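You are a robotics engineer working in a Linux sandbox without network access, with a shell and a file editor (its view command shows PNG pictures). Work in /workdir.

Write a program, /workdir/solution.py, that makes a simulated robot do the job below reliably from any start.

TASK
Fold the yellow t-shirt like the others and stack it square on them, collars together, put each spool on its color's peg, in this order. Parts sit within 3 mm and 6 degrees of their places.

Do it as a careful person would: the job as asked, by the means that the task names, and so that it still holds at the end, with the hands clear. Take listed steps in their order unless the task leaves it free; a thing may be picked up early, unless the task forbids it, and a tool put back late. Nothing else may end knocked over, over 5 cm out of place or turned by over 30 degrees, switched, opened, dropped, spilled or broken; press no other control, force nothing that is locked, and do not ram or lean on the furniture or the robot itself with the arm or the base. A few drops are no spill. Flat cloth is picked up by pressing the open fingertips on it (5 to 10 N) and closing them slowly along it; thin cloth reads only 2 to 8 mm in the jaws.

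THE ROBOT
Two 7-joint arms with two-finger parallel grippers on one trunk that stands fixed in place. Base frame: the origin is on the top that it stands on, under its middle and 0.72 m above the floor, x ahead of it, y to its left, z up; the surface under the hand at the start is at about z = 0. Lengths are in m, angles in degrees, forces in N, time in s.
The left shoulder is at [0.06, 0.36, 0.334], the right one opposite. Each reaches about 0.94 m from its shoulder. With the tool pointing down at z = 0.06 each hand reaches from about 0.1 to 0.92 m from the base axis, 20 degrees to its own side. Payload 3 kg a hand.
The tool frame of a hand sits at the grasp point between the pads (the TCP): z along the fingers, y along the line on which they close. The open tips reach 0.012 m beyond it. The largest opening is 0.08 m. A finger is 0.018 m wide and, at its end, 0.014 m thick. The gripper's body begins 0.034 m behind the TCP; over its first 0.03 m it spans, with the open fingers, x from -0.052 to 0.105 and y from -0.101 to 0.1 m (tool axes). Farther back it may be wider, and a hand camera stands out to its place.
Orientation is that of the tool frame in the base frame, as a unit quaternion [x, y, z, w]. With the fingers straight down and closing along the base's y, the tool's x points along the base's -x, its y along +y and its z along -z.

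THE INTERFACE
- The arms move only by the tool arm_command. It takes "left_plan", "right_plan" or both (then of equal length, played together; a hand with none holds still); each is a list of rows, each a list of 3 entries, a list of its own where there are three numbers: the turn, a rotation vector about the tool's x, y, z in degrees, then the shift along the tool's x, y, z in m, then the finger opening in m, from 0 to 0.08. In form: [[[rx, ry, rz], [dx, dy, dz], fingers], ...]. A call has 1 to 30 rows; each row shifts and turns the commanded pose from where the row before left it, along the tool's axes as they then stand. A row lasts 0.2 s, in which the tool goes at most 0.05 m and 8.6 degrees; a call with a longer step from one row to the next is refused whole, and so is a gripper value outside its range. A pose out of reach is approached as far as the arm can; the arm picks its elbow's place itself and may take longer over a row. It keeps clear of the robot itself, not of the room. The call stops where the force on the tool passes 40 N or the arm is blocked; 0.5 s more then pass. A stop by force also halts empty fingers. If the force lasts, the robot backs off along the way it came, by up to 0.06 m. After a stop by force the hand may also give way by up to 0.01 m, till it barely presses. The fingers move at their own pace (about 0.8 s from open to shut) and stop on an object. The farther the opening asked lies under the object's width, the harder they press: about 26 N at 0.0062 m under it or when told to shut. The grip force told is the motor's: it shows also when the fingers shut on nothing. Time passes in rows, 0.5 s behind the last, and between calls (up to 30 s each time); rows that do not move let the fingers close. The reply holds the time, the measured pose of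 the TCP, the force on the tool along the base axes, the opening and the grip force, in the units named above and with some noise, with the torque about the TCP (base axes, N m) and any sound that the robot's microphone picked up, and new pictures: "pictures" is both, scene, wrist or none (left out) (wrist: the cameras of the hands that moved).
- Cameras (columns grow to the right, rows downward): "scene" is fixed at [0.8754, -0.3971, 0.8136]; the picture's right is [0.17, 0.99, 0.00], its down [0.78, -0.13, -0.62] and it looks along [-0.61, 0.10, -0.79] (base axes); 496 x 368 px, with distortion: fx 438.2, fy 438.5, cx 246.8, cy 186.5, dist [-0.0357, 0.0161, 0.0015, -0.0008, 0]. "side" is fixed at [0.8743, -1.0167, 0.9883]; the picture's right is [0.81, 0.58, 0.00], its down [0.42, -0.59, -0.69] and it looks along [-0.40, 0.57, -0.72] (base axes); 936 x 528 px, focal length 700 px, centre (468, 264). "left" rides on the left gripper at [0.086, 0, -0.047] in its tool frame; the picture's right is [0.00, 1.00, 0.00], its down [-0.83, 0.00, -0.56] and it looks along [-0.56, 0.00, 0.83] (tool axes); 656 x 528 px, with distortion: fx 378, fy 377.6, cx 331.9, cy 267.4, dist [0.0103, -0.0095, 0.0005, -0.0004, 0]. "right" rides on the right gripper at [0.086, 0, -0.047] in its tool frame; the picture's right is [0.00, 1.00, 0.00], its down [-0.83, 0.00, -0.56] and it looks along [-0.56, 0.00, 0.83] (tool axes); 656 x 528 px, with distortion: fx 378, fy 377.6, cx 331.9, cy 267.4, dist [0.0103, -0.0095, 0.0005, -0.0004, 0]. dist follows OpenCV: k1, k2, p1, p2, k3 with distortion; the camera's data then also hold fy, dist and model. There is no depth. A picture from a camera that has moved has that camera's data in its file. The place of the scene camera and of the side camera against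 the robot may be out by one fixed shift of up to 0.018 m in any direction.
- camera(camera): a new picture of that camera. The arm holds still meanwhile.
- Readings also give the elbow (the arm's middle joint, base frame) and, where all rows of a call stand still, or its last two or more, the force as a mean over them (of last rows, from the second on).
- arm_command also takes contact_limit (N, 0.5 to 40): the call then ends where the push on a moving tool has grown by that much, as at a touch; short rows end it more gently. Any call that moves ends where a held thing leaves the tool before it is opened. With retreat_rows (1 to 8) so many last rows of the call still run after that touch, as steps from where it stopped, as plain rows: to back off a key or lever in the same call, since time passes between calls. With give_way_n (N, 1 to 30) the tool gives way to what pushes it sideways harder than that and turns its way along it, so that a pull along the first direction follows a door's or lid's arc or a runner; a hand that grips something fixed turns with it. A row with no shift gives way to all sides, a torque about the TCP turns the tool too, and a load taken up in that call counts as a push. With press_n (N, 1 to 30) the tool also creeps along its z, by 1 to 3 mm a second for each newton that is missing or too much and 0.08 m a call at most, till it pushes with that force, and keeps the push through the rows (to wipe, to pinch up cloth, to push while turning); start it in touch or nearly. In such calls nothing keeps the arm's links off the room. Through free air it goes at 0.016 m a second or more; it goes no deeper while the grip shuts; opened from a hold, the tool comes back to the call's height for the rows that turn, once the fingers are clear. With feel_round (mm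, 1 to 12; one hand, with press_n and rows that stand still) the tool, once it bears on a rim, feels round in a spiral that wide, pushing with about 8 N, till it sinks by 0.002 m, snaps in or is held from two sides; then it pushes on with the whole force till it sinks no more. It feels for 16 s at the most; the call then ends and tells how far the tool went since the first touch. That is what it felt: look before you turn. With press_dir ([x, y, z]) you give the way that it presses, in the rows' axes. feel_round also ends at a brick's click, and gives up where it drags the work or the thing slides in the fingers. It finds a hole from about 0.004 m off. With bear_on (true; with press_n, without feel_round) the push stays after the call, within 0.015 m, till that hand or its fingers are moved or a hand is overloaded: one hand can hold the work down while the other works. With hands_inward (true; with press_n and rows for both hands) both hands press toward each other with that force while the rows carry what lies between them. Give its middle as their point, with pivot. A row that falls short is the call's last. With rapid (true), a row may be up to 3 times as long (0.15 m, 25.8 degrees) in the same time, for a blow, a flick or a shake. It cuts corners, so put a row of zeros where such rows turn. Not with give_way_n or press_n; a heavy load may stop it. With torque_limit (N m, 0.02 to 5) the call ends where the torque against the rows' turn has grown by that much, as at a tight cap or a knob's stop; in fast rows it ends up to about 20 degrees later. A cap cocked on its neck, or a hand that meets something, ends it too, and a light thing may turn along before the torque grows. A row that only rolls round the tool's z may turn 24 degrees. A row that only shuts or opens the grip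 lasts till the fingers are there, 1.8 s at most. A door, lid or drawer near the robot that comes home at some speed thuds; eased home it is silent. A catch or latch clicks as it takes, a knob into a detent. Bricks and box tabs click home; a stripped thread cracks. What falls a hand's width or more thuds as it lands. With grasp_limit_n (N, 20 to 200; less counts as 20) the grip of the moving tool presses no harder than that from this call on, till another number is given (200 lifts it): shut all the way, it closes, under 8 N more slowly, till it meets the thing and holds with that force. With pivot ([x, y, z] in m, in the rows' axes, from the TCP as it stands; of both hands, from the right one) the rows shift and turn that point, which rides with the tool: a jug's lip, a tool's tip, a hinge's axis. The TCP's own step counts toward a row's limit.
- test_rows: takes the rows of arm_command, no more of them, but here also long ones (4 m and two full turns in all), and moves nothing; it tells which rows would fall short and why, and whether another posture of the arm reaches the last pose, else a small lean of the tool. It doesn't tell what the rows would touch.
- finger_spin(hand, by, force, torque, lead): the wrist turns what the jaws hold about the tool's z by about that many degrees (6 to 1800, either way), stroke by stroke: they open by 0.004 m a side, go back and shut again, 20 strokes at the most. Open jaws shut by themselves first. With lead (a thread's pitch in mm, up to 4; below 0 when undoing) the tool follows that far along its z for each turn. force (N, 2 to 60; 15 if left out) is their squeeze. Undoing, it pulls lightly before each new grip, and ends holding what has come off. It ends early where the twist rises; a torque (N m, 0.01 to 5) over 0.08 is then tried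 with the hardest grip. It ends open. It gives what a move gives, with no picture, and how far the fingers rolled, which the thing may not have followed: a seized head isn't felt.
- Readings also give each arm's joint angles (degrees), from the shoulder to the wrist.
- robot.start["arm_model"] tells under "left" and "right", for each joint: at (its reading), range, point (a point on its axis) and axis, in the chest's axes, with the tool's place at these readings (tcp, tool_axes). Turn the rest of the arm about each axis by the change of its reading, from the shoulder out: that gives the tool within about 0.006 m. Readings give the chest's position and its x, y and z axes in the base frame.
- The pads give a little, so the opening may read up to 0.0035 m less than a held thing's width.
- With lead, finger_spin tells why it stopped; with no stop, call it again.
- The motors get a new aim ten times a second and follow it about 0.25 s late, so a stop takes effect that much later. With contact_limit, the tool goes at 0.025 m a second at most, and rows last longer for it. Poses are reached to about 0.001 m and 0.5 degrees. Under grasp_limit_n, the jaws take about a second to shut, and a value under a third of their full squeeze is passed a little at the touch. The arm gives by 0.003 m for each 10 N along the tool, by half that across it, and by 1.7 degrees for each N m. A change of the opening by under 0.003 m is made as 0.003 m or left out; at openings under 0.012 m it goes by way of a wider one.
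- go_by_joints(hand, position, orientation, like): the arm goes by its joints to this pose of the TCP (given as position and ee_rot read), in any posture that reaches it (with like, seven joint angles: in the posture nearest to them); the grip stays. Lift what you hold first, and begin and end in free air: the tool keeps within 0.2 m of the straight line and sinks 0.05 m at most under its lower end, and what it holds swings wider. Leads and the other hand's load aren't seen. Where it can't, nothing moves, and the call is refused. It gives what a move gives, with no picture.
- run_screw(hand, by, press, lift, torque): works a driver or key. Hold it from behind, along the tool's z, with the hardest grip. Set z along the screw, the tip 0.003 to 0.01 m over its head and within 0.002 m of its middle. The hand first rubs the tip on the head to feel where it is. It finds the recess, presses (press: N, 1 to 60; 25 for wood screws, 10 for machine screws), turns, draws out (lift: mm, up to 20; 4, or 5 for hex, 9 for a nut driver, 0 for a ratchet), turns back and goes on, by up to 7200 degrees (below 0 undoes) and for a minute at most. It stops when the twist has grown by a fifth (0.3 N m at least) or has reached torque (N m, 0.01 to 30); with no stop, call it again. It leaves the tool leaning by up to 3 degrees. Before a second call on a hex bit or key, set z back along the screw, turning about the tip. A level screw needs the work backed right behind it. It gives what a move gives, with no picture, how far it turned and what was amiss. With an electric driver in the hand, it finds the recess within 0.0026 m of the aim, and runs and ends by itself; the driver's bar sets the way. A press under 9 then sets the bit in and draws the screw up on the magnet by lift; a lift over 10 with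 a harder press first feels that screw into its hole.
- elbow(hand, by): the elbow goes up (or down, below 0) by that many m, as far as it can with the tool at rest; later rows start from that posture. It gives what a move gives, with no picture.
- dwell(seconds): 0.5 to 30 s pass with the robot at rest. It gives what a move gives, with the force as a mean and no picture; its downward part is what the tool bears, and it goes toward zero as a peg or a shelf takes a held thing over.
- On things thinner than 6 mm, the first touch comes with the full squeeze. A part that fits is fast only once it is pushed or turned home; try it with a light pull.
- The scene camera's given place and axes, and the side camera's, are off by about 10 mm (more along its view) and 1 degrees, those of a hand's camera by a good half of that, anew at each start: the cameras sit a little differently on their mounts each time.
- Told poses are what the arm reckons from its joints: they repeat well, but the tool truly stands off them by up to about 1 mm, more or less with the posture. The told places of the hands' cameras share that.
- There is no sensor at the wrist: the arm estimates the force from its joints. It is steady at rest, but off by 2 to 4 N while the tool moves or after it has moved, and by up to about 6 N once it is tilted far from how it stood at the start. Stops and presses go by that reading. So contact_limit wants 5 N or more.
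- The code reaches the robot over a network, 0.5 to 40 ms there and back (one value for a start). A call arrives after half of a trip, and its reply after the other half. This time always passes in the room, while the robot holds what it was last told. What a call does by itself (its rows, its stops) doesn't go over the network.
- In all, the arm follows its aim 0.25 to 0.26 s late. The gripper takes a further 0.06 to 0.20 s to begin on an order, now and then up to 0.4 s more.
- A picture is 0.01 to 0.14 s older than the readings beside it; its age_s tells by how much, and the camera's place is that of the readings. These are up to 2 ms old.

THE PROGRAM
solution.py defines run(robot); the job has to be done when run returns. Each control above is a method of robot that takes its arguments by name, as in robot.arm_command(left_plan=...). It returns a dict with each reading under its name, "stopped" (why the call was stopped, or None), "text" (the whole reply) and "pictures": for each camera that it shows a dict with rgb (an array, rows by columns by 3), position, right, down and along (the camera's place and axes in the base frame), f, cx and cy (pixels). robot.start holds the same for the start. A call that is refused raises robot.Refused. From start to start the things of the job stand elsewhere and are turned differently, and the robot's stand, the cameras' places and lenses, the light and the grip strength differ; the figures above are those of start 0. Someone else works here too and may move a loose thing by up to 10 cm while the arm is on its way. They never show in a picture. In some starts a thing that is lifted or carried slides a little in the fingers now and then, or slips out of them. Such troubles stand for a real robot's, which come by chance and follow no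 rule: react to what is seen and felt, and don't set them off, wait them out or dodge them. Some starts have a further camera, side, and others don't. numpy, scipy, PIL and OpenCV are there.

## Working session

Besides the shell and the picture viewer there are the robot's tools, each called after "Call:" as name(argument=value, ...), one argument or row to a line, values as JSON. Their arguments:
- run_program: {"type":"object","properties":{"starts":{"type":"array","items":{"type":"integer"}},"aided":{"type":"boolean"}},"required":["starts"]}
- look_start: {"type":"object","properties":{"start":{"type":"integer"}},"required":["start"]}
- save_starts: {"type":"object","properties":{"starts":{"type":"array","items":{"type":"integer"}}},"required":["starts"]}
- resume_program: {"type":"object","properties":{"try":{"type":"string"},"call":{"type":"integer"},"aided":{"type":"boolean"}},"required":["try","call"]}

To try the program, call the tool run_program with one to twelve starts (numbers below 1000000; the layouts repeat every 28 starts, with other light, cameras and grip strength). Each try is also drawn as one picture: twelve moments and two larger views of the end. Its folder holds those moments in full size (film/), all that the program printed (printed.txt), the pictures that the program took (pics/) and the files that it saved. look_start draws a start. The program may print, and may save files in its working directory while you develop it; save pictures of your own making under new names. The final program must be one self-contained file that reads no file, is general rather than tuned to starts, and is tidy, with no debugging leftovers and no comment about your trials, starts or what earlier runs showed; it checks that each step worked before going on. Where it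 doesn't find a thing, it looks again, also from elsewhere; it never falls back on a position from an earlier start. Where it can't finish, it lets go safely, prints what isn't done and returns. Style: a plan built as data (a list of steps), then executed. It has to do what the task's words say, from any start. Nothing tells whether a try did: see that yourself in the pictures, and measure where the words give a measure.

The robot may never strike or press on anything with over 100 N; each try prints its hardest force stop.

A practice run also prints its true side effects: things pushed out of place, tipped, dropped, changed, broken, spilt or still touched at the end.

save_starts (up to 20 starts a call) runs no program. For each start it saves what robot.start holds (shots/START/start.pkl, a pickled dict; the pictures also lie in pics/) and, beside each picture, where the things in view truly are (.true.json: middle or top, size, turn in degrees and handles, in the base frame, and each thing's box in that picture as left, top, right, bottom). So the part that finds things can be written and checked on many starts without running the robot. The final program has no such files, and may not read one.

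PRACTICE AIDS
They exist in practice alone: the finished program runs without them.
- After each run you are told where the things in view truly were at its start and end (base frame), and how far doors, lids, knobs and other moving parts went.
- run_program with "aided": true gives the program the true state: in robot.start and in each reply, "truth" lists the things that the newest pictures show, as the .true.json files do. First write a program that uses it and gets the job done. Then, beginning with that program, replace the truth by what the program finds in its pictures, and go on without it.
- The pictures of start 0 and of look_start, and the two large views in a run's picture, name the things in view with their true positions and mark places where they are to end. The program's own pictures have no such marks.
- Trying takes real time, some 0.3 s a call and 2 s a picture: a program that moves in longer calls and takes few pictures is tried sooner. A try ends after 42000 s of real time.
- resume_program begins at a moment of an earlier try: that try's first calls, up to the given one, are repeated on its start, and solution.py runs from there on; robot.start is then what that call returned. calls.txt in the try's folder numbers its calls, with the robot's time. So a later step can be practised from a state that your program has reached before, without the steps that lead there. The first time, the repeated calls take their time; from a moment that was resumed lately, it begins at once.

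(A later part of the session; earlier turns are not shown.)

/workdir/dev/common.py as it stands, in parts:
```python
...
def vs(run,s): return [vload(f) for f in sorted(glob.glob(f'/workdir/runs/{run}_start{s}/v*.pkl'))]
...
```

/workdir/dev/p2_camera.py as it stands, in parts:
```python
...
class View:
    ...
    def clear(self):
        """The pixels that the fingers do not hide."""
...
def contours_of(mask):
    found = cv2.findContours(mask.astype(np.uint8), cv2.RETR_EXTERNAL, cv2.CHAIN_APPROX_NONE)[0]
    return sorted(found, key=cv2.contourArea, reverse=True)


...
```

```bash
cd /workdir/dev && cat p5_fold.py
```

```text
# ---------------------------------------------------------------- folding

REST = {"left": Pose(np.array([0.45, 0.30, 0.30]), down(0, 20), FULL_OPENING),
        "right": Pose(np.array([0.47, -0.50, 0.30]), down(0, 20), FULL_OPENING)}
SIDES = {"left": 1, "right": -1}
PRESS = 7.0                 # N on the cloth while it is pinched up
BITE = 0.028                # how much of an edge goes into the jaws
LANDING_HEIGHT = 0.04       # a fold is let go this high, so that the hand's body stays over the spools
STRIP_SHIFT = 0.045         # the strip is made this far left of the shirt's middle, away from the spools
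NEAR_PITCH = {"left": 12.0, "right": 0.0}       # the left hand works at the collar, close to its own shoulder


@dataclass
class Job:
    """What is known of the scene."""
    rig: Rig
    middle: np.ndarray = None
    shirt: Shirt = None
    pile: Pile = None
    outline: Outline = None
    pegs: list = ()
    spools: dict = None

    def cloth(self):
        """The yellow shirt's outline on the table; it is looked at anew after each touch."""
        if self.outline is None:
            self.rig.move({"right": [REST["right"]]})
            self.outline = self.rig.search("left", lookouts(self.middle, 0.53),
                                           lambda view: yellow_outline(view, self.middle).whole())
        return self.outline

    def half_strip(self):
        return self.pile.width / 2 + K['half']


def locate_shirt(job):
    ahead = np.array([0.365, -0.08, 0.0])
    job.rig.move({"right": [REST["right"]]})
    job.middle = job.rig.search("left", lookouts(ahead, 0.53), lambda view: yellow_outline(view, ahead).centre)


def learn_mount(job, hand):
    """Work out how the hand's camera sits on its mount, from views of the spread shirt."""
    rig, spot = job.rig, job.middle + [0.035, 0, 0]
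    rig.move({other: [REST[other]] for other in HANDS if other != hand})
    views = []
    for yaw, pitch, away in ((0, 25, 0.45), (35, 20, 0.27), (0, 0, 0.24), (-80, 15, 0.25)):
        rig.attempt({hand: [aimed_at(spot, away, down(yaw * SIDES[hand], pitch))]})
        views.append(rig.look(hand))
    mount, misfit = fit_mount(views, spot, CLOTH_HEIGHT)
    rig.move({hand: [REST[hand]]})
    if misfit > 0.0006:
        raise StepFailed("the views of the shirt do not agree")
    rig.mounts[hand] = mount


def measure_pile(job):
    rig, beside = job.rig, job.middle + [0.03, 0.38, 0]
    centre = rig.search("left", lookouts(beside, 0.45), lambda view: pile_outline(view, beside, 0.04).centre)
    first = rig.look("left")
    job.pile = rig.search("left", lookouts(centre - [0, 0.04, 0], 0.38),
                          lambda view: find_pile(view, centre, level_of(first, view, centre)))


def measure_shirt(job):
    job.shirt = job.rig.search("left", lookouts(job.middle, 0.53), lambda view: find_shirt(view, job.middle))
    job.middle = job.shirt.frame.point(job.shirt.length / 2, 0)


def check_hold(rig, hands):
    empty = [hand for hand in hands if rig.pose(hand).opening < 0.001]
    if empty:
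        raise StepFailed(f"the {empty[0]} hand has no cloth")


def pinch(job, holds, slide):
    """Press the open fingertips on the cloth at the holds and shut them, sliding by that much meanwhile."""
    rig, job.outline = job.rig, None
    rig.move({hand: [hold] for hand, hold in holds.items()})
    for _ in range(4):
        rig.move({hand: [Pose()] * 5 for hand in holds}, press_n=PRESS)
        if all(rig.reply[hand + "_ft_force"][2] > 0.7 * PRESS for hand in holds):
            break
    shares = np.linspace(0, 1, 6)[1:]
    rig.attempt({hand: [rig.shifted(hand, share * slide + 1e-5 * UP, hold.opening + share * (0.012 - hold.opening))
                        for share in shares] for hand, hold in holds.items()}, press_n=PRESS)
    rig.move({hand: [rig.shifted(hand, 0.003 * UP), Pose(opening=0.0), Pose(), Pose()] for hand in holds})


def hover(rig, holds, height):
    rig.move({hand: [replace(hold, position=hold.position + height * UP)] for hand, hold in holds.items()})


def pinch_left_edge(job, edges, roll=0):
    """Pinch the shirt's left edge at each hand's (s, t); returns the t at which each hand then holds it."""
    frame, opening, holds, held = job.shirt.frame, 0.042, {}, {}
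    for hand, (s, t) in edges.items():
        off_pile = np.abs(job.pile.frame.local(frame.point(s, t))) - [job.pile.length / 2, job.pile.width / 2]
        room = np.linalg.norm(np.maximum(off_pile, 0)) - 0.032
        held[hand] = t + min(opening - BITE, room) - opening
        holds[hand] = tip_at(frame.point(s, held[hand] + opening / 2, 0.007), down(frame.angle, NEAR_PITCH[hand], roll), opening)
    hover(job.rig, holds, 0.07)
    pinch(job, holds, -(opening - 0.012) / 2 * heading(frame.angle + 90))
    check_hold(job.rig, holds)
    return {hand: frame.local(job.rig.pose(hand).position)[1] for hand in holds}


@dataclass
class Swing:
    """One hand's part in a fold: it holds the cloth at s, that far from the fold's line at t."""
    s: float
    line: float
    radius: float


def swing_paths(frame, swings, stages):
    return {hand: [tip_at(frame.point(swing.s, swing.line + out * swing.radius, max(up * swing.radius, LANDING_HEIGHT)),
                          down(frame.angle, pitch[hand == "right"], roll)) for out, up, pitch, roll in stages]
            for hand, swing in swings.items()}


# The stages of a swing: way left of the line and height (both in radii), the left and right hand's pitch, and roll.
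RISE = [(0.55, 0.6, (10, 6), 0), (0, 0.95, (5, 12), 0)]
DRAG = [(0.52, 0.85, (26, 0), 0), (0, 0.95, (18, 0), -12)]
FALL = [(-0.6, 0.6, (5, 12), 10), (-0.9, 0, (5, 12), 20)]


def release(rig, hands, onward):
    """Let the cloth go, and draw the fingers on and out from under it."""
    check_hold(rig, hands)
    rig.move({hand: [Pose(opening=0.03), rig.shifted(hand, onward + 0.01 * UP), rig.shifted(hand, onward + 0.07 * UP)]
              for hand in hands}, step=0.025)


def land(job, swings):
    """Bring the held edge down to the right of the fold's line, let it go and take the hands away."""
    rig, frame = job.rig, job.shirt.frame
    rig.move(swing_paths(frame, swings, FALL), step=0.025)
    release(rig, swings, -0.035 * heading(frame.angle + 90))
    rig.move({hand: [Pose(at_height(rig.pose(hand).position, 0.15), down(0, 8))] for hand in swings})


def loose_edges(job):
    """Where the left edge still lies beyond the first fold's line: (s, t) by the hand that takes it."""
    shirt, outline = job.shirt, job.cloth()
    stations = {"left": shirt.sleeve_s + 0.022, "right": shirt.length - 0.023}
    edges = {hand: (s, outline.across(shirt.frame, s)[1]) for hand, s in stations.items()}
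    return {hand: (s, t) for hand, (s, t) in edges.items() if t > job.half_strip() + 0.03}


def fold_side_in(job):
    edges = loose_edges(job)
    if edges:
        held, line = pinch_left_edge(job, edges), job.half_strip() - K['deep']
        swings = {hand: Swing(s, line, max(held[hand] - line, 0.02)) for hand, (s, _) in edges.items()}
        job.rig.move(swing_paths(job.shirt.frame, swings, RISE), step=0.025)
        check_hold(job.rig, swings)
        land(job, swings)
    if loose_edges(job):
        raise StepFailed("the left side is not folded in")


def right_edges(job, outlines):
    """The t of the right sleeve's tip (by the left hand's outline) and of the right side near the hem."""
    shirt = job.shirt
    sleeve = shirt.frame.local(outlines["left"].edge)
    return {"left": sleeve[sleeve[:, 0] < shirt.length / 2, 1].min(),
            "right": outlines["right"].across(shirt.frame, shirt.length - 0.04)[0]}


def turn_over(job):
    """Lift the folded left edge, draw the shirt to the left and lay it face up on its right side."""
    rig, shirt, frame, outline = job.rig, job.shirt, job.shirt.frame, job.cloth()
    stations = {"left": 0.07, "right": shirt.length - 0.033}
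    crease = job.half_strip() + K['deep']
    flaps = {"left": shirt.sleeve_reach - crease, "right": shirt.half_width - crease}
    before = right_edges(job, dict.fromkeys(HANDS, outline))
    held = pinch_left_edge(job, {hand: (s, outline.across(frame, s)[1]) for hand, s in stations.items()}, K['roll'])
    swings = {hand: Swing(s, STRIP_SHIFT + job.half_strip(), held[hand] - before[hand] - flaps[hand])
              for hand, s in stations.items()}
    rig.move({hand: [rig.shifted(hand, 0.04 * UP)] + path for hand, path in swing_paths(frame, swings, DRAG).items()},
             step=0.03)
    check_hold(rig, HANDS)
    after = right_edges(job, {hand: yellow_outline(rig.look(hand), job.middle) for hand in HANDS})
    for hand, swing in swings.items():
        swing.line = after[hand] + flaps[hand]
    land(job, swings)


def strip_frame(job):
    """The frame along the middle of the folded strip, from its collar end, and the strip's length."""
    outline, frame = job.cloth(), job.shirt.frame
    (collar, _), (hem, _) = outline.bounds(frame)
    near, far = (frame.point(s, np.mean(outline.across(frame, s))) for s in (collar + 0.05, hem - 0.04))
    frame = Frame(near, math.degrees(math.atan2(far[1] - near[1], far[0] - near[0])))
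    (collar, _), (hem, _) = outline.bounds(frame)
    return Frame(frame.point(collar, 0), frame.angle), hem - collar


def crosswise(frame, hand, out, back=0.0):
    """The jaws close along the frame's heading; the wrist leans outward, and the fingers back toward the collar."""
    return down(frame.angle - 90 * SIDES[hand], -out, -back * SIDES[hand])


def laying_paths(job, spread, hang, back, right_out, right_back):
    """Paths that touch the hanging ends down at the pile's collar end and lay the fold at its other end."""
    pile = job.pile
    near, far, top = -pile.length / 2, pile.length / 2, pile.height
    stages = [(near - K['drag'], top + hang + 0.015, 0), (near - K['drag'] + 0.005, top + hang - 0.025, 0),
              (-0.005 - K['drag'], top + 0.55 * hang, 0.5), (far - 0.02 - K['drag'], top + 0.03, 1), (far - 0.02, top + 0.025, 1)]
    leans = {"left": (K['lean1'], 0), "right": (right_out, right_back)}
    return {hand: [tip_at(pile.frame.point(s, spread[hand], z),
                          crosswise(pile.frame, hand, out, back + share * (last - back))) for s, z, share in stages]
            for hand, (out, last) in leans.items()}


def stack(job):
    """Lift the strip by its middle and lay it, folded in half, on the pile."""
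    rig = job.rig
    frame, length = strip_frame(job)
    hang = length / 2 + 0.006
    spread = np.ptp(job.cloth().across(frame, hang + 0.03)) / 2 - K['inset']
    rig.move({hand: [tip_at(frame.point(hang, side * 0.2, 0.17), crosswise(frame, hand, K['lean0']))] for hand, side in SIDES.items()})
    for outward in (0.0, 0.008, 0.016):
        holds = {hand: tip_at(frame.point(hang, side * (spread + outward), 0.011), crosswise(frame, hand, K['lean0']), 0.05)
                 for hand, side in SIDES.items() if not 0.0055 < rig.pose(hand).opening < 0.02}
        if holds:
            if outward: print("   thin", [round(rig.pose(h).opening, 4) for h in HANDS])  # DEV
            if outward:
                rig.move({hand: [Pose(opening=0.05)] for hand in holds})
            hover(rig, holds, 0.01 if outward else 0.07)
            pinch(job, holds, np.zeros(3))
    rig.move({hand: [rig.shifted(hand, 0.03 * UP)] for hand in HANDS}, step=0.02)
    check_hold(rig, HANDS)
    spread = {hand: frame.local(rig.pose(hand).position + rig.pose(hand).rotation.apply([0, 0, TIP]))[1] for hand in HANDS}
    print("   gaps", [round(rig.pose(h).opening, 4) for h in HANDS], "spread", np.round(list(spread.values()), 3))  # DEV
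    rise = [(0.3, 0.5 * hang), (0.9, 0.9 * hang), (1.0, job.pile.height + hang + 0.015)]
    rig.move({hand: [tip_at(frame.point(hang - share * K['peel'], spread[hand], z), crosswise(frame, hand, K['lean1'], 20 * share))
                     for share, z in rise] for hand, side in SIDES.items()}, step=0.03)
    shot(rig)  # DEV
    for back, right_lean in itertools.product(K['backs'], ((K['lean1'], 0), (K['lean1'], -20), (40, -15), (45, -30))):
        paths = laying_paths(job, spread, hang, back, *right_lean)
        onward = 0.02 * heading(job.pile.frame.angle)
        if rig.can_follow({hand: path + [Pose(path[-1].position + 1.5 * onward + 0.08 * UP)] for hand, path in paths.items()}):
            break
    else:
        raise StepFailed("the pile is out of reach")
    print("   lean", back, right_lean)  # DEV
    rig.move({hand: path[:1] + [Pose()] * 3 for hand, path in paths.items()}, step=0.03)
    check_hold(rig, HANDS); shot(rig)  # DEV
    rig.move({hand: path[1:] for hand, path in paths.items()}, step=0.025)
    release(rig, HANDS, onward)
    rig.move({hand: [tip_at(job.pile.frame.point(0.03, side * 0.18, 0.22), down(-45 * side, 0))] for hand, side in SIDES.items()})


def check_stack(job):
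    pile = job.pile
    job.rig.move({"right": [REST["right"]]})
    outline = job.rig.search("left", lookouts(pile.frame.origin, 0.45),
                             lambda view: yellow_outline(view, pile.frame.origin, pile.height + 0.02, (0.5, 0.5)).whole())
    low, high = outline.bounds(pile.frame)
    half = np.array([pile.length, pile.width]) / 2
    print("   packet", (low + half).round(3), (high - half).round(3), [np.round(outline.across(pile.frame, s), 3) for s in (-0.07, 0.07)])  # DEV
    if max(np.abs(low + half).max(), np.abs(high - half).max()) > 0.025:
        raise StepFailed("the folded shirt is not square on the pile")
```

```bash
cd /workdir/dev && cat p6_parts.py p7_spools.py dbg.py e8.py e9.py common.py ids.py | cut -c1-220
```

```text
# ---------------------------------------------------------------- finding spools and pegs

SPOOL_RADIUS, SPOOL_HEIGHT = 0.0155, 0.044
DISC_RADIUS, BOARD_HEIGHT, PEG_HEIGHT = 0.021, 0.021, 0.057     # each peg stands on a disc of its colour
SPOKES = np.array([heading(angle) for angle in range(0, 360, 4)])


def ring(centre, radii):
    return centre + SPOKES[:, None] * np.reshape(radii, (-1, 1))


def fit_circle(view, centre, radius):
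    """The centre of the level circle of that radius near a point, and the share of its rim that shows."""
    for slack in (0.004, 0.0015):
        radii = np.arange(radius - slack, radius + slack, 0.0001)
        rgb, seen = view.sample(ring(centre, radii))
        change = np.linalg.norm(gaussian_filter1d(rgb.astype(float), 3, axis=1, order=1), axis=2)
        usable = seen.all(axis=1) & (change.max(axis=1) > 0.8)
        if usable.sum() < 20:
            return centre, 0.0
        rim = SPOKES[usable, :2] * radii[change.argmax(axis=1)][usable, None]
        fit = least_squares(lambda shift: np.linalg.norm(rim - shift, axis=1) - radius, np.zeros(2),
                            loss="cauchy", f_scale=slack / 6, x_scale=0.001)
        centre = centre + np.append(fit.x, 0)
    return centre, (np.abs(fit.fun) < 0.0006).sum() / len(SPOKES)


def peaks(plan, score, least, apart):
    """The places where the score is over least and the best within apart."""
    best = cv2.dilate(score, disc(round(apart / plan.cell)))
    found = []
    for point in plan.points(np.argwhere((score == best) & (score > least))[:, ::-1]):
        if all(distance(point, other) > apart for other in found):
            found.append(point)
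    return found


def ring_mean(plan, values, inner, outer):
    reach = math.ceil(outer / plan.cell)
    radii = np.hypot(*np.mgrid[-reach:reach + 1, -reach:reach + 1]) * plan.cell
    kernel = ((radii >= inner) & (radii <= outer)).astype(np.float32)
    return cv2.filter2D(values.astype(np.float32), -1, kernel / kernel.sum())


def is_wood(hsv):
    return (hsv[..., 0] >= 7) & (hsv[..., 0] <= 27) & (hsv[..., 1] > 55) & (hsv[..., 2] > 70)


def spool_tops(view, centre):
    """The tops of the spools that stand on the table: light wooden discs with a dark hole."""
    plan = Plan(view, centre, (0.6, 0.7), SPOOL_HEIGHT)
    bright = plan.hsv[..., 2]
    hole = 1 - ring_mean(plan, bright, 0, 0.002) / (ring_mean(plan, bright, 0.007, 0.012) + 1)
    wooden = ring_mean(plan, is_wood(plan.hsv) & plan.seen, 0.007, 0.012)
    tops = []
    for point in peaks(plan, hole * (wooden > 0.8) * plan.seen, 0.3, 0.015):
        top, share = fit_circle(view, point, SPOOL_RADIUS)
        if share > 0.45 and distance(top, point) < 0.0025:
            tops.append(top)
    return tops


def thread_samples(view, top, others):
    """The colours of a standing spool's thread, where no spool's top hides it."""
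    toward = at_height(view.position - top, 0)
    facing = SPOKES[SPOKES @ toward > 0.75 * np.linalg.norm(toward)]
    points = at_height(top, 0) + 0.9 * SPOOL_RADIUS * facing[:, None] + np.arange(0.009, 0.034, 0.001)[:, None] * UP
    rgb, seen = view.sample(points)
    for z in (SPOOL_HEIGHT - 0.006, SPOOL_HEIGHT):
        over = points + (view.position - points) * ((z - points[..., 2:]) / (view.position[2] - points[..., 2:]))
        for other in [top] + others:
            seen &= np.linalg.norm((over - other)[..., :2], axis=-1) > SPOOL_RADIUS + 0.0005
    return rgb[seen]


@dataclass(eq=False)
class Peg:
    foot: np.ndarray
    colour: np.ndarray
    filled: bool = False

    @property
    def name(self):
        hue, saturation, _ = cv2.cvtColor(np.uint8([[self.colour]]), cv2.COLOR_RGB2HSV)[0, 0].astype(int)
        hues = {"red": 0, "orange": 15, "yellow": 28, "green": 65, "blue": 108, "purple": 140}
        return "white" if saturation < 70 else min(hues, key=lambda name: abs((hue - hues[name] + 90) % 180 - 90))


def find_pegs(view, centre):
    """The pegs' feet and colours: bright discs on a dark board."""
    plan = Plan(view, centre, (0.6, 0.6), BOARD_HEIGHT)
    bright = plan.hsv[..., 2]
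    step = 1 - ring_mean(plan, bright, DISC_RADIUS + 0.001, DISC_RADIUS + 0.004) / (
        ring_mean(plan, bright, DISC_RADIUS - 0.004, DISC_RADIUS - 0.001) + 1)
    fits = [fit_circle(view, point, DISC_RADIUS) for point in peaks(plan, step * plan.seen, 0.2, DISC_RADIUS)]
    return [Peg(foot, np.median(view.sample(ring(foot, [0.012, 0.015, 0.018]))[0], axis=(0, 1)))
            for foot, share in fits if share > 0.65]


def tint(colour):
    """A colour's leaning to red and to blue, whatever its brightness."""
    red, green, blue = np.log(np.asarray(colour, float) + 4)
    return np.array([red - green, blue - green])


def match_colours(threads, pegs):
    """The index of the thread that belongs to each empty peg; thread is paler than a peg's paint."""
    white = min((tint(peg.colour) for peg in pegs), key=np.linalg.norm)
    empty = [peg for peg in pegs if not peg.filled]
    unlike = np.array([[np.sum((tint(thread) - white - 0.4 * (tint(peg.colour) - white)) ** 2) for thread in threads]
                       for peg in empty]).reshape(len(empty), len(threads))
    return {empty[row]: column for row, column in zip(*linear_sum_assignment(unlike))}


# ---------------------------------------------------------------- spools

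SPOOL_PITCH = 30.0          # leaning the fingers back lets the right hand reach the pegs close to its shoulder
SPOOL_OPENING = 0.044
GRIP_DEPTH = 0.007          # the TCP's depth under a spool's top
CARRY_HEIGHT = 0.075        # a carried spool's foot clears the spools on the pegs
UNDERSIDE = np.array(       # points on the open fingers and on the lower face of the hand, in the tool frame
    [(x, side * (SPOOL_OPENING / 2 + y), z) for x in (-0.009, 0.009) for side in (-1, 1)
     for y, z in ((0, TIP), (0.015, TIP), (0.022, -0.006))]
    + [(x, y, -0.034) for x in (-0.024, 0.024) for y in np.linspace(-0.1, 0.1, 15)]
    + [(-0.052, y, -0.055) for y in np.linspace(-0.04, 0.04, 5)])


def board_middle(job):
    return np.mean([peg.foot for peg in job.pegs], axis=0)


def measure_pegs(job):
    def whole_board(view):
        pegs = find_pegs(view, near)
        if len(pegs) < max(count, 1):
            raise NotSeen("the pegs are not all in view")
        return pegs

    rig, near, count = job.rig, job.middle + [-0.05, -0.38, 0], 0
    rig.move({"left": [REST["left"]]})
    pegs = rig.search("right", lookouts(near, 0.4), whole_board)
    near, count = np.mean([peg.foot for peg in pegs], axis=0), len(pegs)
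    job.pegs = sorted(rig.search("right", lookouts(near, 0.27), whole_board), key=lambda peg: peg.foot[0])


def survey(job):
    """Find the spools that stand on the table, and tell by their thread which peg each belongs to."""
    rig, field = job.rig, at_height(board_middle(job), 0.02) + [0.17, 0, 0]
    wanted = sum(not peg.filled for peg in job.pegs)
    poses = lookouts(field + [0.02, 0, 0], 0.46)
    poses[1:1] = [aimed_at(field + [0.01, 0, 0], 0.38, down(0, 28, roll)) for roll in (30, -30)]
    views, tops = [], []
    for pose in poses:
        rig.attempt({"right": [pose]})
        views.append(rig.look("right"))
        tops += [top for top in spool_tops(views[-1], field)
                 if all(distance(top, other) > 0.025 for other in tops + [peg.foot for peg in job.pegs])]
        threads = [np.concatenate([thread_samples(view, top, tops) for view in views]) for top in tops]
        if len(views) >= 3 and len(tops) >= wanted and min(map(len, threads)) > 100:
            break
    known = [(top, np.median(thread, axis=0)) for top, thread in zip(tops, threads) if len(thread)]
    job.spools = {peg: known[index][0] for peg, index in match_colours([thread for _, thread in known], job.pegs).items()}


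def clearance(job, pose, spool):
    """How near the hand at that pose comes to a peg or to another spool."""
    points = pose.position + pose.rotation.apply(UNDERSIDE)
    tops = [top for top in job.spools.values() if top is not spool]
    tops += [at_height(peg.foot, BOARD_HEIGHT + SPOOL_HEIGHT) for peg in job.pegs if distance(peg.foot, pose.position) > 0.01]
    return min([distance(point, top) - SPOOL_RADIUS for top in tops for point in points if point[2] < top[2] + 0.004],
               default=math.inf)


def free_poses(job, position, spool):
    """Poses with the TCP at a position, the ones with room round the hand and the least turn first."""
    poses = [Pose(position, down(yaw, SPOOL_PITCH), SPOOL_OPENING) for yaw in sorted(range(-100, 61, 10), key=lambda yaw: abs(yaw + 21))]
    return sorted(poses, key=lambda pose: -min(clearance(job, pose, spool), 0.01))


def raised(pose, height):
    return replace(pose, position=pose.position + height * UP)


def first_in_reach(rig, poses, height):
    """The first of the poses that the right hand can come down to from that much higher."""
    for pose in poses:
        if rig.can_follow({"right": [raised(pose, height), pose]}):
            return pose
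    raise StepFailed("a place is out of reach")


def top_in_hand(rig, view, expected):
    """The held spool's top as seen from the TCP, in the tool frame."""
    hand = rig.pose("right")
    top, share = fit_circle(view, hand.position + hand.rotation.apply(expected), SPOOL_RADIUS)
    print("      in hand", (hand.rotation.inv().apply(top - hand.position) * 1000).round(1), round(share, 2), round(hand.opening, 4)) if K.get('v') else 0  # DEV
    if share < 0.35 or hand.opening < 0.02:
        raise StepFailed("the spool is not in the fingers")
    return hand.rotation.inv().apply(top - hand.position)


def pick_spool(job, peg):
    """Grip the peg's spool and lift it; returns where its top is in the tool frame."""
    rig = job.rig
    if job.spools is None or peg not in job.spools:
        survey(job)
    if peg not in job.spools:
        raise NotSeen("its spool is nowhere to be seen")
    spool = job.spools[peg]
    grip = first_in_reach(rig, free_poses(job, spool - GRIP_DEPTH * UP, spool), 0.07)
    rig.move({"right": [raised(grip, 0.09), raised(grip, 0.045)]})
    tops = [top for top in spool_tops(rig.look("right"), spool) if all(distance(top, other.foot) > 0.025 for other in job.pegs)]
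    top = min(tops, key=lambda top: distance(top, spool), default=None)
    if top is None or distance(top, spool) > 0.008 or any(
            min(distance(top, known) for known in job.spools.values()) > 0.008 for top in tops):
        raise NotSeen("the spools no longer stand where they did")
    grip = replace(grip, position=top - GRIP_DEPTH * UP)
    rig.move({"right": [raised(grip, 0.025)]})
    rig.move({"right": [grip]}, contact_limit=10)
    rig.move({"right": [Pose(opening=0.033), Pose(opening=0.0), Pose()]})
    hold = top_in_hand(rig, rig.look("right"), grip.rotation.inv().apply(at_height(top, SPOOL_HEIGHT) - rig.pose("right").position))
    del job.spools[peg]
    rig.move({"right": [rig.shifted("right", CARRY_HEIGHT * UP)]}, step=0.03)
    return hold


def seat_spool(job, peg):
    rig = job.rig
    hold = pick_spool(job, peg)
    seat = first_in_reach(rig, free_poses(job, peg.foot + (SPOOL_HEIGHT - GRIP_DEPTH) * UP, None), 0.055)
    seat.opening = None
    aside = 0.03 * at_height(-seat.rotation.apply([1, 0, 0]), 0)
    rig.move({"right": [Pose(seat.position + aside + 0.055 * UP, seat.rotation)]}, step=0.035)
    view = rig.look("right")
    hold = top_in_hand(rig, view, hold)
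    foot, share = fit_circle(view, peg.foot, DISC_RADIUS)
    print("      peg", ((foot - peg.foot) * 1000).round(1), round(share, 2)) if K.get('v') else 0  # DEV
    if share < 0.4:
        raise NotSeen("the peg is no longer where it was")
    seat.position = foot + SPOOL_HEIGHT * UP - seat.rotation.apply(hold)
    rig.move({"right": [raised(seat, 0.055), raised(seat, PEG_HEIGHT - BOARD_HEIGHT + 0.006)]}, step=0.02)
    rig.look("right")  # DEV
    rig.attempt({"right": [raised(seat, -0.003)]}, contact_limit=6)
    short = rig.pose("right").position[2] - seat.position[2]
    if short > 0.006:
        print("   feel", round(short, 4))  # DEV
        rig.attempt({"right": [Pose()] * 10}, press_n=8, feel_round=5, press_dir=seat.rotation.inv().apply(-UP).tolist())
    rig.look("right")  # DEV
    if rig.pose("right").position[2] - seat.position[2] > 0.015:
        raise StepFailed("the spool does not go on the peg")
    rig.move({"right": [Pose(opening=0.04), Pose(), rig.shifted("right", 0.06 * UP)]}, step=0.03)
    top, share = fit_circle(rig.look("right"), foot + SPOOL_HEIGHT * UP, SPOOL_RADIUS)
    print("   ", peg.name, "short %.1f" % (short * 1000), ((top - foot)[:2] * 1000).round(1), round(share, 2))  # DEV
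    if share < 0.4 or distance(top, foot) > 0.003:
        raise StepFailed("the spool does not sit on the peg")
    peg.filled = True

import pickle
_look, _attempt, _n = Rig.look, Rig.attempt, [0]
def look(self, hand):
    v = _look(self, hand)
    pickle.dump(dict(pic=v.picture, hand=(v.hand.position, v.hand.rotation.as_quat(), v.hand.opening), mount=self.mounts[hand], clock=self.reply["clock"], truth=self.reply.get("truth")), open("v%03d%s.pkl" % (_n[0], hand
    _n[0] += 1
    return v
def attempt(self, paths, step=0.045, **options):
    why = _attempt(self, paths, step, **options)
    with open("log.txt", "a") as f:
        f.write("t=%.1f v%d %s %s | " % (self.reply["clock"], _n[0], options, why) + " ".join("%s %s F=%s gap=%.4f g=%.0f" % (h[0], self.pose(h).position.round(4), np.round(self.reply[h + "_ft_force"], 1), self.pose(h).o
        if why: f.write(self.reply["text"] + "\n")
    if why and not options.get("contact_limit"): print("  ! t=%.0f" % self.reply["clock"], why[:90], [l[:170] for l in self.reply["text"].split("\n") if "out of reach" in l])
    return why
Rig.look, Rig.attempt = look, attempt
K = dict(half=0.0, inset=0.055, lean0=30, lean1=30, peel=0.10, drag=0.0, backs=(20, 35, 50, 0))
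A, B, C, D = {}, dict(inset=0.045, lean0=25), dict(inset=0.04, lean0=14, lean1=35), dict(peel=0.0, drag=0.04)
VAR = {2: A, 8: A, 11: A, 0: B, 5: B, 9: B, 1: C, 4: C, 13: C, 3: D, 18: D, 25: D}
_s = [0]
def shot(rig):
    _s[0] += 1
    for cam in ("side", "scene"):
        cv2.imwrite("%s%d.png" % (cam, _s[0]), rig.robot.camera(camera=cam)["pictures"][cam]["rgb"][..., ::-1])
def second(rig):
    rig.attempt({"left": [rig.shifted("left", np.array([0.0, 0.09 if rig.pose("left").position[1] < 0.1 else -0.09, -0.02]))]}); rig.look("left")
def run(robot):
    K.update(VAR[start_id(robot)])
    job = Job(Rig(robot))
    locate_shirt(job); learn_mount(job, "left"); measure_pile(job); measure_shirt(job)
    try:
        fold_side_in(job)
        turn_over(job)
        o = job.cloth(); f, L = strip_frame(job)
        print("   strip", round(f.angle, 1), *[np.round(o.across(f, s), 3) for s in (0.05, 0.112, 0.41)])
        stack(job); check_stack(job)
    except StepFailed as e:
        print(e)
    second(job.rig)
K = dict(v=0)
def run(robot):
    job = Job(Rig(robot)); rig = job.rig
    locate_shirt(job); learn_mount(job, "right"); measure_pegs(job)
    for peg in job.pegs:
        for _ in range(3):
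            try:
                seat_spool(job, peg); break
            except StepFailed as e:
                print("  !!", peg.name, "t=%.0f" % rig.reply["clock"], e)
                job.spools = None
                if rig.pose("right").opening < 0.035 and rig.pose("right").opening > 0.02:
                    rig.look("right"); return
                rig.attempt({"right": [Pose(at_height(rig.pose("right").position, 0.16))]})
    rig.move({"right": [REST["right"]]})
import pickle,glob,time,sys,os
for f in sorted(glob.glob('/workdir/dev/p[0-9]_*.py')): exec(open(f).read())
from vis0 import sheet
M=pickle.load(open('/workdir/dev/mounts.pkl','rb'))
S7=[0,2,3,4,9,11,13,18,22,25]
def raw(s,n,run='007'): return pickle.load(open(f'/workdir/runs/{run}_start{s}/{n}.pkl','rb'))
def view(s,n,h,run='007'):
    d=raw(s,n,run); l=d['last']
    return View(d['pic'],Pose(np.array(l[h+'_position']),Rotation.from_quat(l[h+'_ee_rot']),l[h+'_finger_gap']),M.get((s,h),np.zeros(6)))
def tr(s,n,key,run='007'): return [t for t in raw(s,n,run)['truth'] if key in t['name']]
def vload(f):
    d=pickle.load(open(f,'rb')); p,q,o=d['hand']
    v=View(d['pic'],Pose(p,Rotation.from_quat(q),o),d['mount']); v.truth=d['truth']; v.clock=d['clock']; return v
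def vs(run,s): return [vload(f) for f in sorted(glob.glob(f'/workdir/runs/{run}_start{s}/v*.pkl'))]
def named(v,key): return [t for t in v.truth if key in t['name']]
def heights(V,centre,size,zs,cell=0.001):
    sc=[]
    for z in zs:
        P=[Plan(v,centre,size,z,cell) for v in V]; W=[weave(p)*p.seen for p in P]
        n=0;t=0
        for i,j in itertools.combinations(range(len(V)),2):
            B=lambda x: cv2.GaussianBlur(x.astype(np.float32),(0,0),5)
            t=t+B(W[i]*W[j])/np.sqrt(B(W[i]**2)*B(W[j]**2)+1e-9)
        sc.append(t)
    return np.array(zs)[np.argmax(sc,0)]
def paint(h,lo,hi): return cv2.applyColorMap(np.clip((h-lo)/(hi-lo)*255,0,255).astype(np.uint8),cv2.COLORMAP_TURBO)[...,::-1]
IDS = {0: [0.8754, -0.3971, 0.8136], 1: [1.2608, -0.1727, 0.9162], 2: [0.1766, -0.7699, 0.8107], 3: [0.9098, 0.1975, 0.5828], 4: [-0.1072, -0.7034, 0.6886], 5: [0.954, -0.5144, 0.6561], 6: [0.8395, -0.5632, 0.7182], 7: [
def start_id(robot):
    p = robot.start["pictures"]["scene"]["position"]
    return min(IDS, key=lambda s: np.linalg.norm(np.array(IDS[s]) - p))
```

```bash
cd /workdir && ls; cat mk.sh; cat dev/p1_base.py dev/p2_camera.py; cat dev/dbg.py | cut -c1-400; nproc; free -g
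```

```text
__pycache__
dev
mk.sh
mont.py
pics
runs
shots
solution.py
start0
truth.py
#!/bin/bash
# mk.sh extra... : parts + dev extras -> solution.py
cd /workdir/dev; cat p[1-7]_*.py "$@" > ../solution.py; python -m py_compile ../solution.py
"""Fold the yellow t-shirt onto the pile, then put each spool on the peg of its colour.

Lengths are in metres and angles in degrees, in the robot's base frame.
"""
import itertools
import math
from dataclasses import dataclass, replace

import cv2
import numpy as np
from scipy.ndimage import gaussian_filter1d
from scipy.optimize import least_squares, linear_sum_assignment
from scipy.spatial import KDTree
from scipy.spatial.transform import Rotation

HANDS = ("left", "right")
UP = np.array([0.0, 0.0, 1.0])
FULL_OPENING = 0.08
TIP = 0.012                                     # the fingertips' reach beyond the TCP
LENS_PLACE = np.array([0.086, 0.0, -0.047])     # the hand camera, in the tool frame
LENS_AXIS = np.array([-0.56, 0.0, 0.83])
CLOTH_HEIGHT = 0.004                            # the upper face of cloth that lies on the table


class StepFailed(Exception):
    """A step could not be completed."""


class NotSeen(StepFailed):
    """A picture does not show what was looked for."""


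def down(yaw=0.0, pitch=0.0, roll=0.0):
    """Fingers down, leaning by pitch toward -x and by roll toward +y, then turned by yaw."""
    lean = Rotation.from_euler("yxz", [pitch, roll, yaw], degrees=True)
    return lean * Rotation.from_quat([0, 1, 0, 0])


def heading(angle):
    """The level unit vector at this angle from the x axis."""
    return np.array([math.cos(math.radians(angle)), math.sin(math.radians(angle)), 0.0])


def at_height(point, z):
    return np.array([point[0], point[1], z])


def distance(a, b):
    """The level distance between two points."""
    return math.hypot(a[0] - b[0], a[1] - b[1])


@dataclass
class Frame:
    """A level frame: s runs along its heading and t to the left of that."""
    origin: np.ndarray
    angle: float

    def point(self, s, t, z=0.0):
        return at_height(self.origin, z) + s * heading(self.angle) + t * heading(self.angle + 90)

    def local(self, points):
        axes = np.array([heading(self.angle)[:2], heading(self.angle + 90)[:2]])
        return (np.asarray(points)[..., :2] - self.origin[:2]) @ axes.T


@dataclass
class Pose:
    """A hand's TCP, orientation and opening; None stands for 'as it is'."""
    position: np.ndarray = None
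    rotation: Rotation = None
    opening: float = None

    def completed(self, other):
        return replace(other, **{name: value for name, value in vars(self).items() if value is not None})


# ---------------------------------------------------------------- pictures

class View:
    """One picture of a hand camera, with its geometry corrected for the camera's true mount."""

    def __init__(self, picture, hand, mount):
        self.picture, self.hand, self.rgb = picture, hand, picture["rgb"]
        told = Rotation.from_matrix(np.column_stack([picture[k] for k in ("right", "down", "along")]))
        self.position = np.asarray(picture["position"]) + told.apply(mount[:3])
        self.axes = (told * Rotation.from_rotvec(mount[3:])).as_matrix()
        self.matrix = np.array([[picture["f"], 0, picture["cx"]],
                                [0, picture.get("fy", picture["f"]), picture["cy"]], [0, 0, 1.0]])
        self.dist = np.asarray(picture.get("dist", np.zeros(5)), float)

    def remounted(self, mount):
        return View(self.picture, self.hand, mount)

    def project(self, points):
        """The pixels of points; those behind the camera or far out of its view land outside the picture."""
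        local = (np.asarray(points, float) - self.position) @ self.axes
        depth = np.maximum(local[..., 2], 1e-4)
        x, y = np.clip(local[..., 0] / depth, -1.3, 1.3), np.clip(local[..., 1] / depth, -1.3, 1.3)
        k1, k2, p1, p2, k3 = self.dist
        r2 = x * x + y * y
        radial = 1 + r2 * (k1 + r2 * (k2 + r2 * k3))
        u = x * radial + 2 * p1 * x * y + p2 * (r2 + 2 * x * x)
        v = y * radial + p1 * (r2 + 2 * y * y) + 2 * p2 * x * y
        return np.stack([u, v], -1) * np.diag(self.matrix)[:2] + self.matrix[:2, 2]

    def rays(self, pixels):
        flat = cv2.undistortPoints(np.asarray(pixels, float).reshape(-1, 1, 2), self.matrix, self.dist)[:, 0]
        return np.column_stack([flat, np.ones(len(flat))]) @ self.axes.T

    def ground(self, pixels, z):
        """Where the pixels' rays meet the level plane at height z."""
        rays = self.rays(pixels)
        return self.position + rays * ((z - self.position[2]) / rays[:, 2:])

    def clear(self):
        """The pixels that the fingers do not hide."""
        mask = np.full(self.rgb.shape[:2], 255, np.uint8)
        for side in (-1, 1):
            inner = self.hand.opening / 2 - 0.002
            corners = [(x, side * (inner + y), z) for x in (-0.011, 0.011)
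                       for y, z in ((0, 0.013), (0.018, 0.013), (0, -0.012), (0.008, -0.035), (0.04, -0.035))]
            pixels = self.project(self.hand.position + self.hand.rotation.apply(corners))
            cv2.fillConvexPoly(mask, cv2.convexHull(pixels.astype(np.int32)), 0)
        return cv2.erode(mask, np.ones((13, 13), np.uint8))

    def sample(self, points):
        """The colours at a grid of points, and which of the points are in sight."""
        pixels = self.project(points).astype(np.float32)
        return (cv2.remap(self.rgb, pixels, None, cv2.INTER_LINEAR),
                cv2.remap(self.clear(), pixels, None, cv2.INTER_LINEAR) == 255)


class Plan:
    """A view redrawn from above on the level plane at height z: rows run along x and columns along y."""

    def __init__(self, view, centre, size, z, cell=0.001):
        self.cell, self.z = cell, z
        self.corner = np.asarray(centre[:2], float) - np.asarray(size) / 2
        rows, columns = np.mgrid[:round(size[0] / cell), :round(size[1] / cell)]
        self.rgb, self.seen = view.sample(self.points(np.stack([columns, rows], -1)))
        self.hsv = cv2.cvtColor(cv2.GaussianBlur(self.rgb, (0, 0), 0.8), cv2.COLOR_RGB2HSV)

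    def points(self, cells):
        """The places of cells, each given as column and row."""
        xy = self.corner + np.asarray(cells, float)[..., ::-1] * self.cell
        return np.concatenate([xy, np.full(xy.shape[:-1] + (1,), self.z)], -1)

    def cells(self, points):
        return ((np.asarray(points)[..., :2] - self.corner) / self.cell)[..., ::-1]


def disc(radius):
    return cv2.getStructuringElement(cv2.MORPH_ELLIPSE, (2 * radius + 1, 2 * radius + 1))


def contours_of(mask):
    found = cv2.findContours(mask.astype(np.uint8), cv2.RETR_EXTERNAL, cv2.CHAIN_APPROX_NONE)[0]
    return sorted(found, key=cv2.contourArea, reverse=True)


def filled(contour, shape):
    return cv2.drawContours(np.zeros(shape[:2], np.uint8), [contour], -1, 1, -1) > 0


def is_yellow(hsv):
    return (hsv[..., 0] >= 14) & (hsv[..., 0] <= 33) & (hsv[..., 1] > 125) & (hsv[..., 2] > 55)


def weave(plan):
    """The fine texture of a plan, free of shading."""
    grey = cv2.cvtColor(plan.rgb, cv2.COLOR_RGB2GRAY).astype(np.float32)
    return cv2.GaussianBlur(grey, (0, 0), 1.0) / (cv2.GaussianBlur(grey, (0, 0), 6) + 1) - 1


def match_weave(first, second, centre, z, search):
    """Pairs of pixels, one in each view, that show the same spot of the yellow cloth."""
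    plans = [Plan(view, centre, (0.5, 0.5), z) for view in (first, second)]
    half = 16
    usable = cv2.erode((plans[0].seen & plans[1].seen & is_yellow(plans[0].hsv)).astype(np.uint8),
                       np.ones((2 * half + 1,) * 2, np.uint8))
    a, b = map(weave, plans)
    margin, pairs = half + search, []
    for row, column in itertools.product(range(margin, 500 - margin, 20), repeat=2):
        if not usable[row, column]:
            continue
        score = cv2.matchTemplate(b[row - margin:row + margin + 1, column - margin:column + margin + 1],
                                  a[row - half:row + half + 1, column - half:column + half + 1],
                                  cv2.TM_CCOEFF_NORMED)
        _, best, _, (j, i) = cv2.minMaxLoc(score)
        if best > 0.5 and 0 < i < 2 * search and 0 < j < 2 * search:
            peak = [(p - n) / (2 * (p + n - 2 * best) - 1e-9)
                    for p, n in ((score[i, j - 1], score[i, j + 1]), (score[i - 1, j], score[i + 1, j]))]
            pairs.append([(column, row), (column + j - search + peak[0], row + i - search + peak[1])])
    spots = plans[0].points(np.reshape(pairs, (-1, 2, 2)))
    return first.project(spots[:, 0]), second.project(spots[:, 1])


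def fit_mount(views, centre, z):
    """The camera's shift and turn on its mount that make its views of flat cloth agree, and their misfit."""
    mount, misfit = np.zeros(6), math.inf
    for search in (32, 5):
        now = [view.remounted(mount) for view in views]
        matches = [(i, j, *match_weave(now[i], now[j], centre, z, search))
                   for i, j in itertools.combinations(range(len(views)), 2)]
        matches = [match for match in matches if len(match[2]) >= 8]
        if len(matches) < len(views):
            return mount, math.inf

        def gaps(guess):
            trial = [view.remounted(guess) for view in views]
            apart = [(trial[i].ground(p, z) - trial[j].ground(q, z))[:, :2].ravel() for i, j, p, q in matches]
            return np.concatenate(apart + [guess * 0.02])

        fit = least_squares(gaps, mount, loss="soft_l1", f_scale=0.0005, x_scale=0.01)
        mount, misfit = fit.x, np.median(np.abs(fit.fun))
    return mount, misfit

import pickle
_look, _attempt, _n = Rig.look, Rig.attempt, [0]
def look(self, hand):
    v = _look(self, hand)
    pickle.dump(dict(pic=v.picture, hand=(v.hand.position, v.hand.rotation.as_quat(), v.hand.opening), mount=self.mounts[hand], clock=self.reply["clock"], truth=self.reply.get("truth")), open("v%03d%s.pkl" % (_n[0], hand[0]), "wb"))
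    _n[0] += 1
    return v
def attempt(self, paths, step=0.045, **options):
    why = _attempt(self, paths, step, **options)
    with open("log.txt", "a") as f:
        f.write("t=%.1f v%d %s %s | " % (self.reply["clock"], _n[0], options, why) + " ".join("%s %s F=%s gap=%.4f g=%.0f" % (h[0], self.pose(h).position.round(4), np.round(self.reply[h + "_ft_force"], 1), self.pose(h).opening, self.reply[h + "_grip_force"]) for h in paths) + "\n")
        if why: f.write(self.reply["text"] + "\n")
    if why and not options.get("contact_limit"): print("  ! t=%.0f" % self.reply["clock"], why[:90], [l[:170] for l in self.reply["text"].split("\n") if "out of reach" in l])
    return why
Rig.look, Rig.attempt = look, attempt
2
               total        used        free      shared  buff/cache   available
Mem:               3           0           3           0           0           3
Swap:              0           0           0
```

```bash
cd /workdir/dev && for s in 0 4 13 22; do ls ../runs/014_start$s/v*.pkl | tail -3; tail -4 ../runs/014_start$s/log.txt | cut -c1-200; done; cat > t_j.py <<'E'
from common import *
ims=[]
for s in (0,4,13,22):
    V=vs('014',s)
    for v in V[-3:]:
        im=v.rgb.copy()
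        c=v.clear()
        cv2.drawContours(im,contours_of(c>0),-1,(255,0,255),1)
        ims.append(im[200:528,150:510])
rows=[np.hstack(ims[i*3:i*3+3]) for i in range(4)]
cv2.imwrite('../pics/a.png',np.vstack(rows)[...,::-1])
E
python t_j.py
```

```text
../runs/014_start0/v010r.pkl
../runs/014_start0/v011r.pkl
../runs/014_start0/v012r.pkl
t=40.0 v10 {} None | r [ 0.4363 -0.5147  0.0818] F=[-0.8  0.7  0.4] gap=0.0443 g=0
t=41.9 v11 {} None | r [ 0.4363 -0.5127  0.062 ] F=[-0.9 -0.1  0.9] gap=0.0443 g=0
t=43.4 v11 {'contact_limit': 10} None | r [ 0.4365 -0.5129  0.0375] F=[-0.4 -1.5  0.2] gap=0.0443 g=0
t=45.0 v11 {} None | r [ 0.4365 -0.5129  0.0375] F=[-0.3 -1.4  0.1] gap=0.0302 g=26
../runs/014_start4/v010r.pkl
../runs/014_start4/v011r.pkl
../runs/014_start4/v012r.pkl
t=43.7 v10 {} None | r [ 0.4582 -0.5113  0.0821] F=[-3.8 -0.2 -0.2] gap=0.0439 g=0
t=45.6 v11 {} None | r [ 0.4573 -0.511   0.0622] F=[-0.6 -2.9 -0.3] gap=0.0439 g=0
t=47.3 v11 {'contact_limit': 10} None | r [ 0.4577 -0.51    0.0366] F=[-0.4 -1.6 -0.9] gap=0.0439 g=0
t=48.8 v11 {} None | r [ 0.4577 -0.5099  0.0366] F=[-0.3 -2.8 -0.1] gap=0.0306 g=21
../runs/014_start13/v010r.pkl
../runs/014_start13/v011r.pkl
../runs/014_start13/v012r.pkl
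t=41.0 v10 {} None | r [ 0.5008 -0.4111  0.0816] F=[ 0.6 -1.2 -1.5] gap=0.0440 g=0
t=43.0 v11 {} None | r [ 0.4982 -0.4106  0.0618] F=[1.2 0.1 1.1] gap=0.0440 g=0
t=44.5 v11 {'contact_limit': 10} None | r [ 0.4989 -0.4112  0.0375] F=[0.7 0.4 0.6] gap=0.0440 g=0
t=46.4 v11 {} None | r [ 0.4989 -0.4113  0.0375] F=[0.7 0.4 0.6] gap=0.0305 g=43
../runs/014_start22/v016r.pkl
../runs/014_start22/v017r.pkl
../runs/014_start22/v018r.pkl
t=65.6 v16 {} None | r [ 0.4413 -0.4414  0.0811] F=[-0.5  0.1  0.3] gap=0.0433 g=0
t=67.5 v17 {} None | r [ 0.4419 -0.4412  0.0628] F=[-0.3 -1.7  1.1] gap=0.0433 g=0
t=69.1 v17 {'contact_limit': 10} None | r [ 0.4422 -0.4421  0.0366] F=[0.3 0.5 1.4] gap=0.0433 g=0
t=70.4 v17 {} None | r [ 0.4423 -0.4422  0.0366] F=[ 0.1 -0.3  1.3] gap=0.0300 g=37
```

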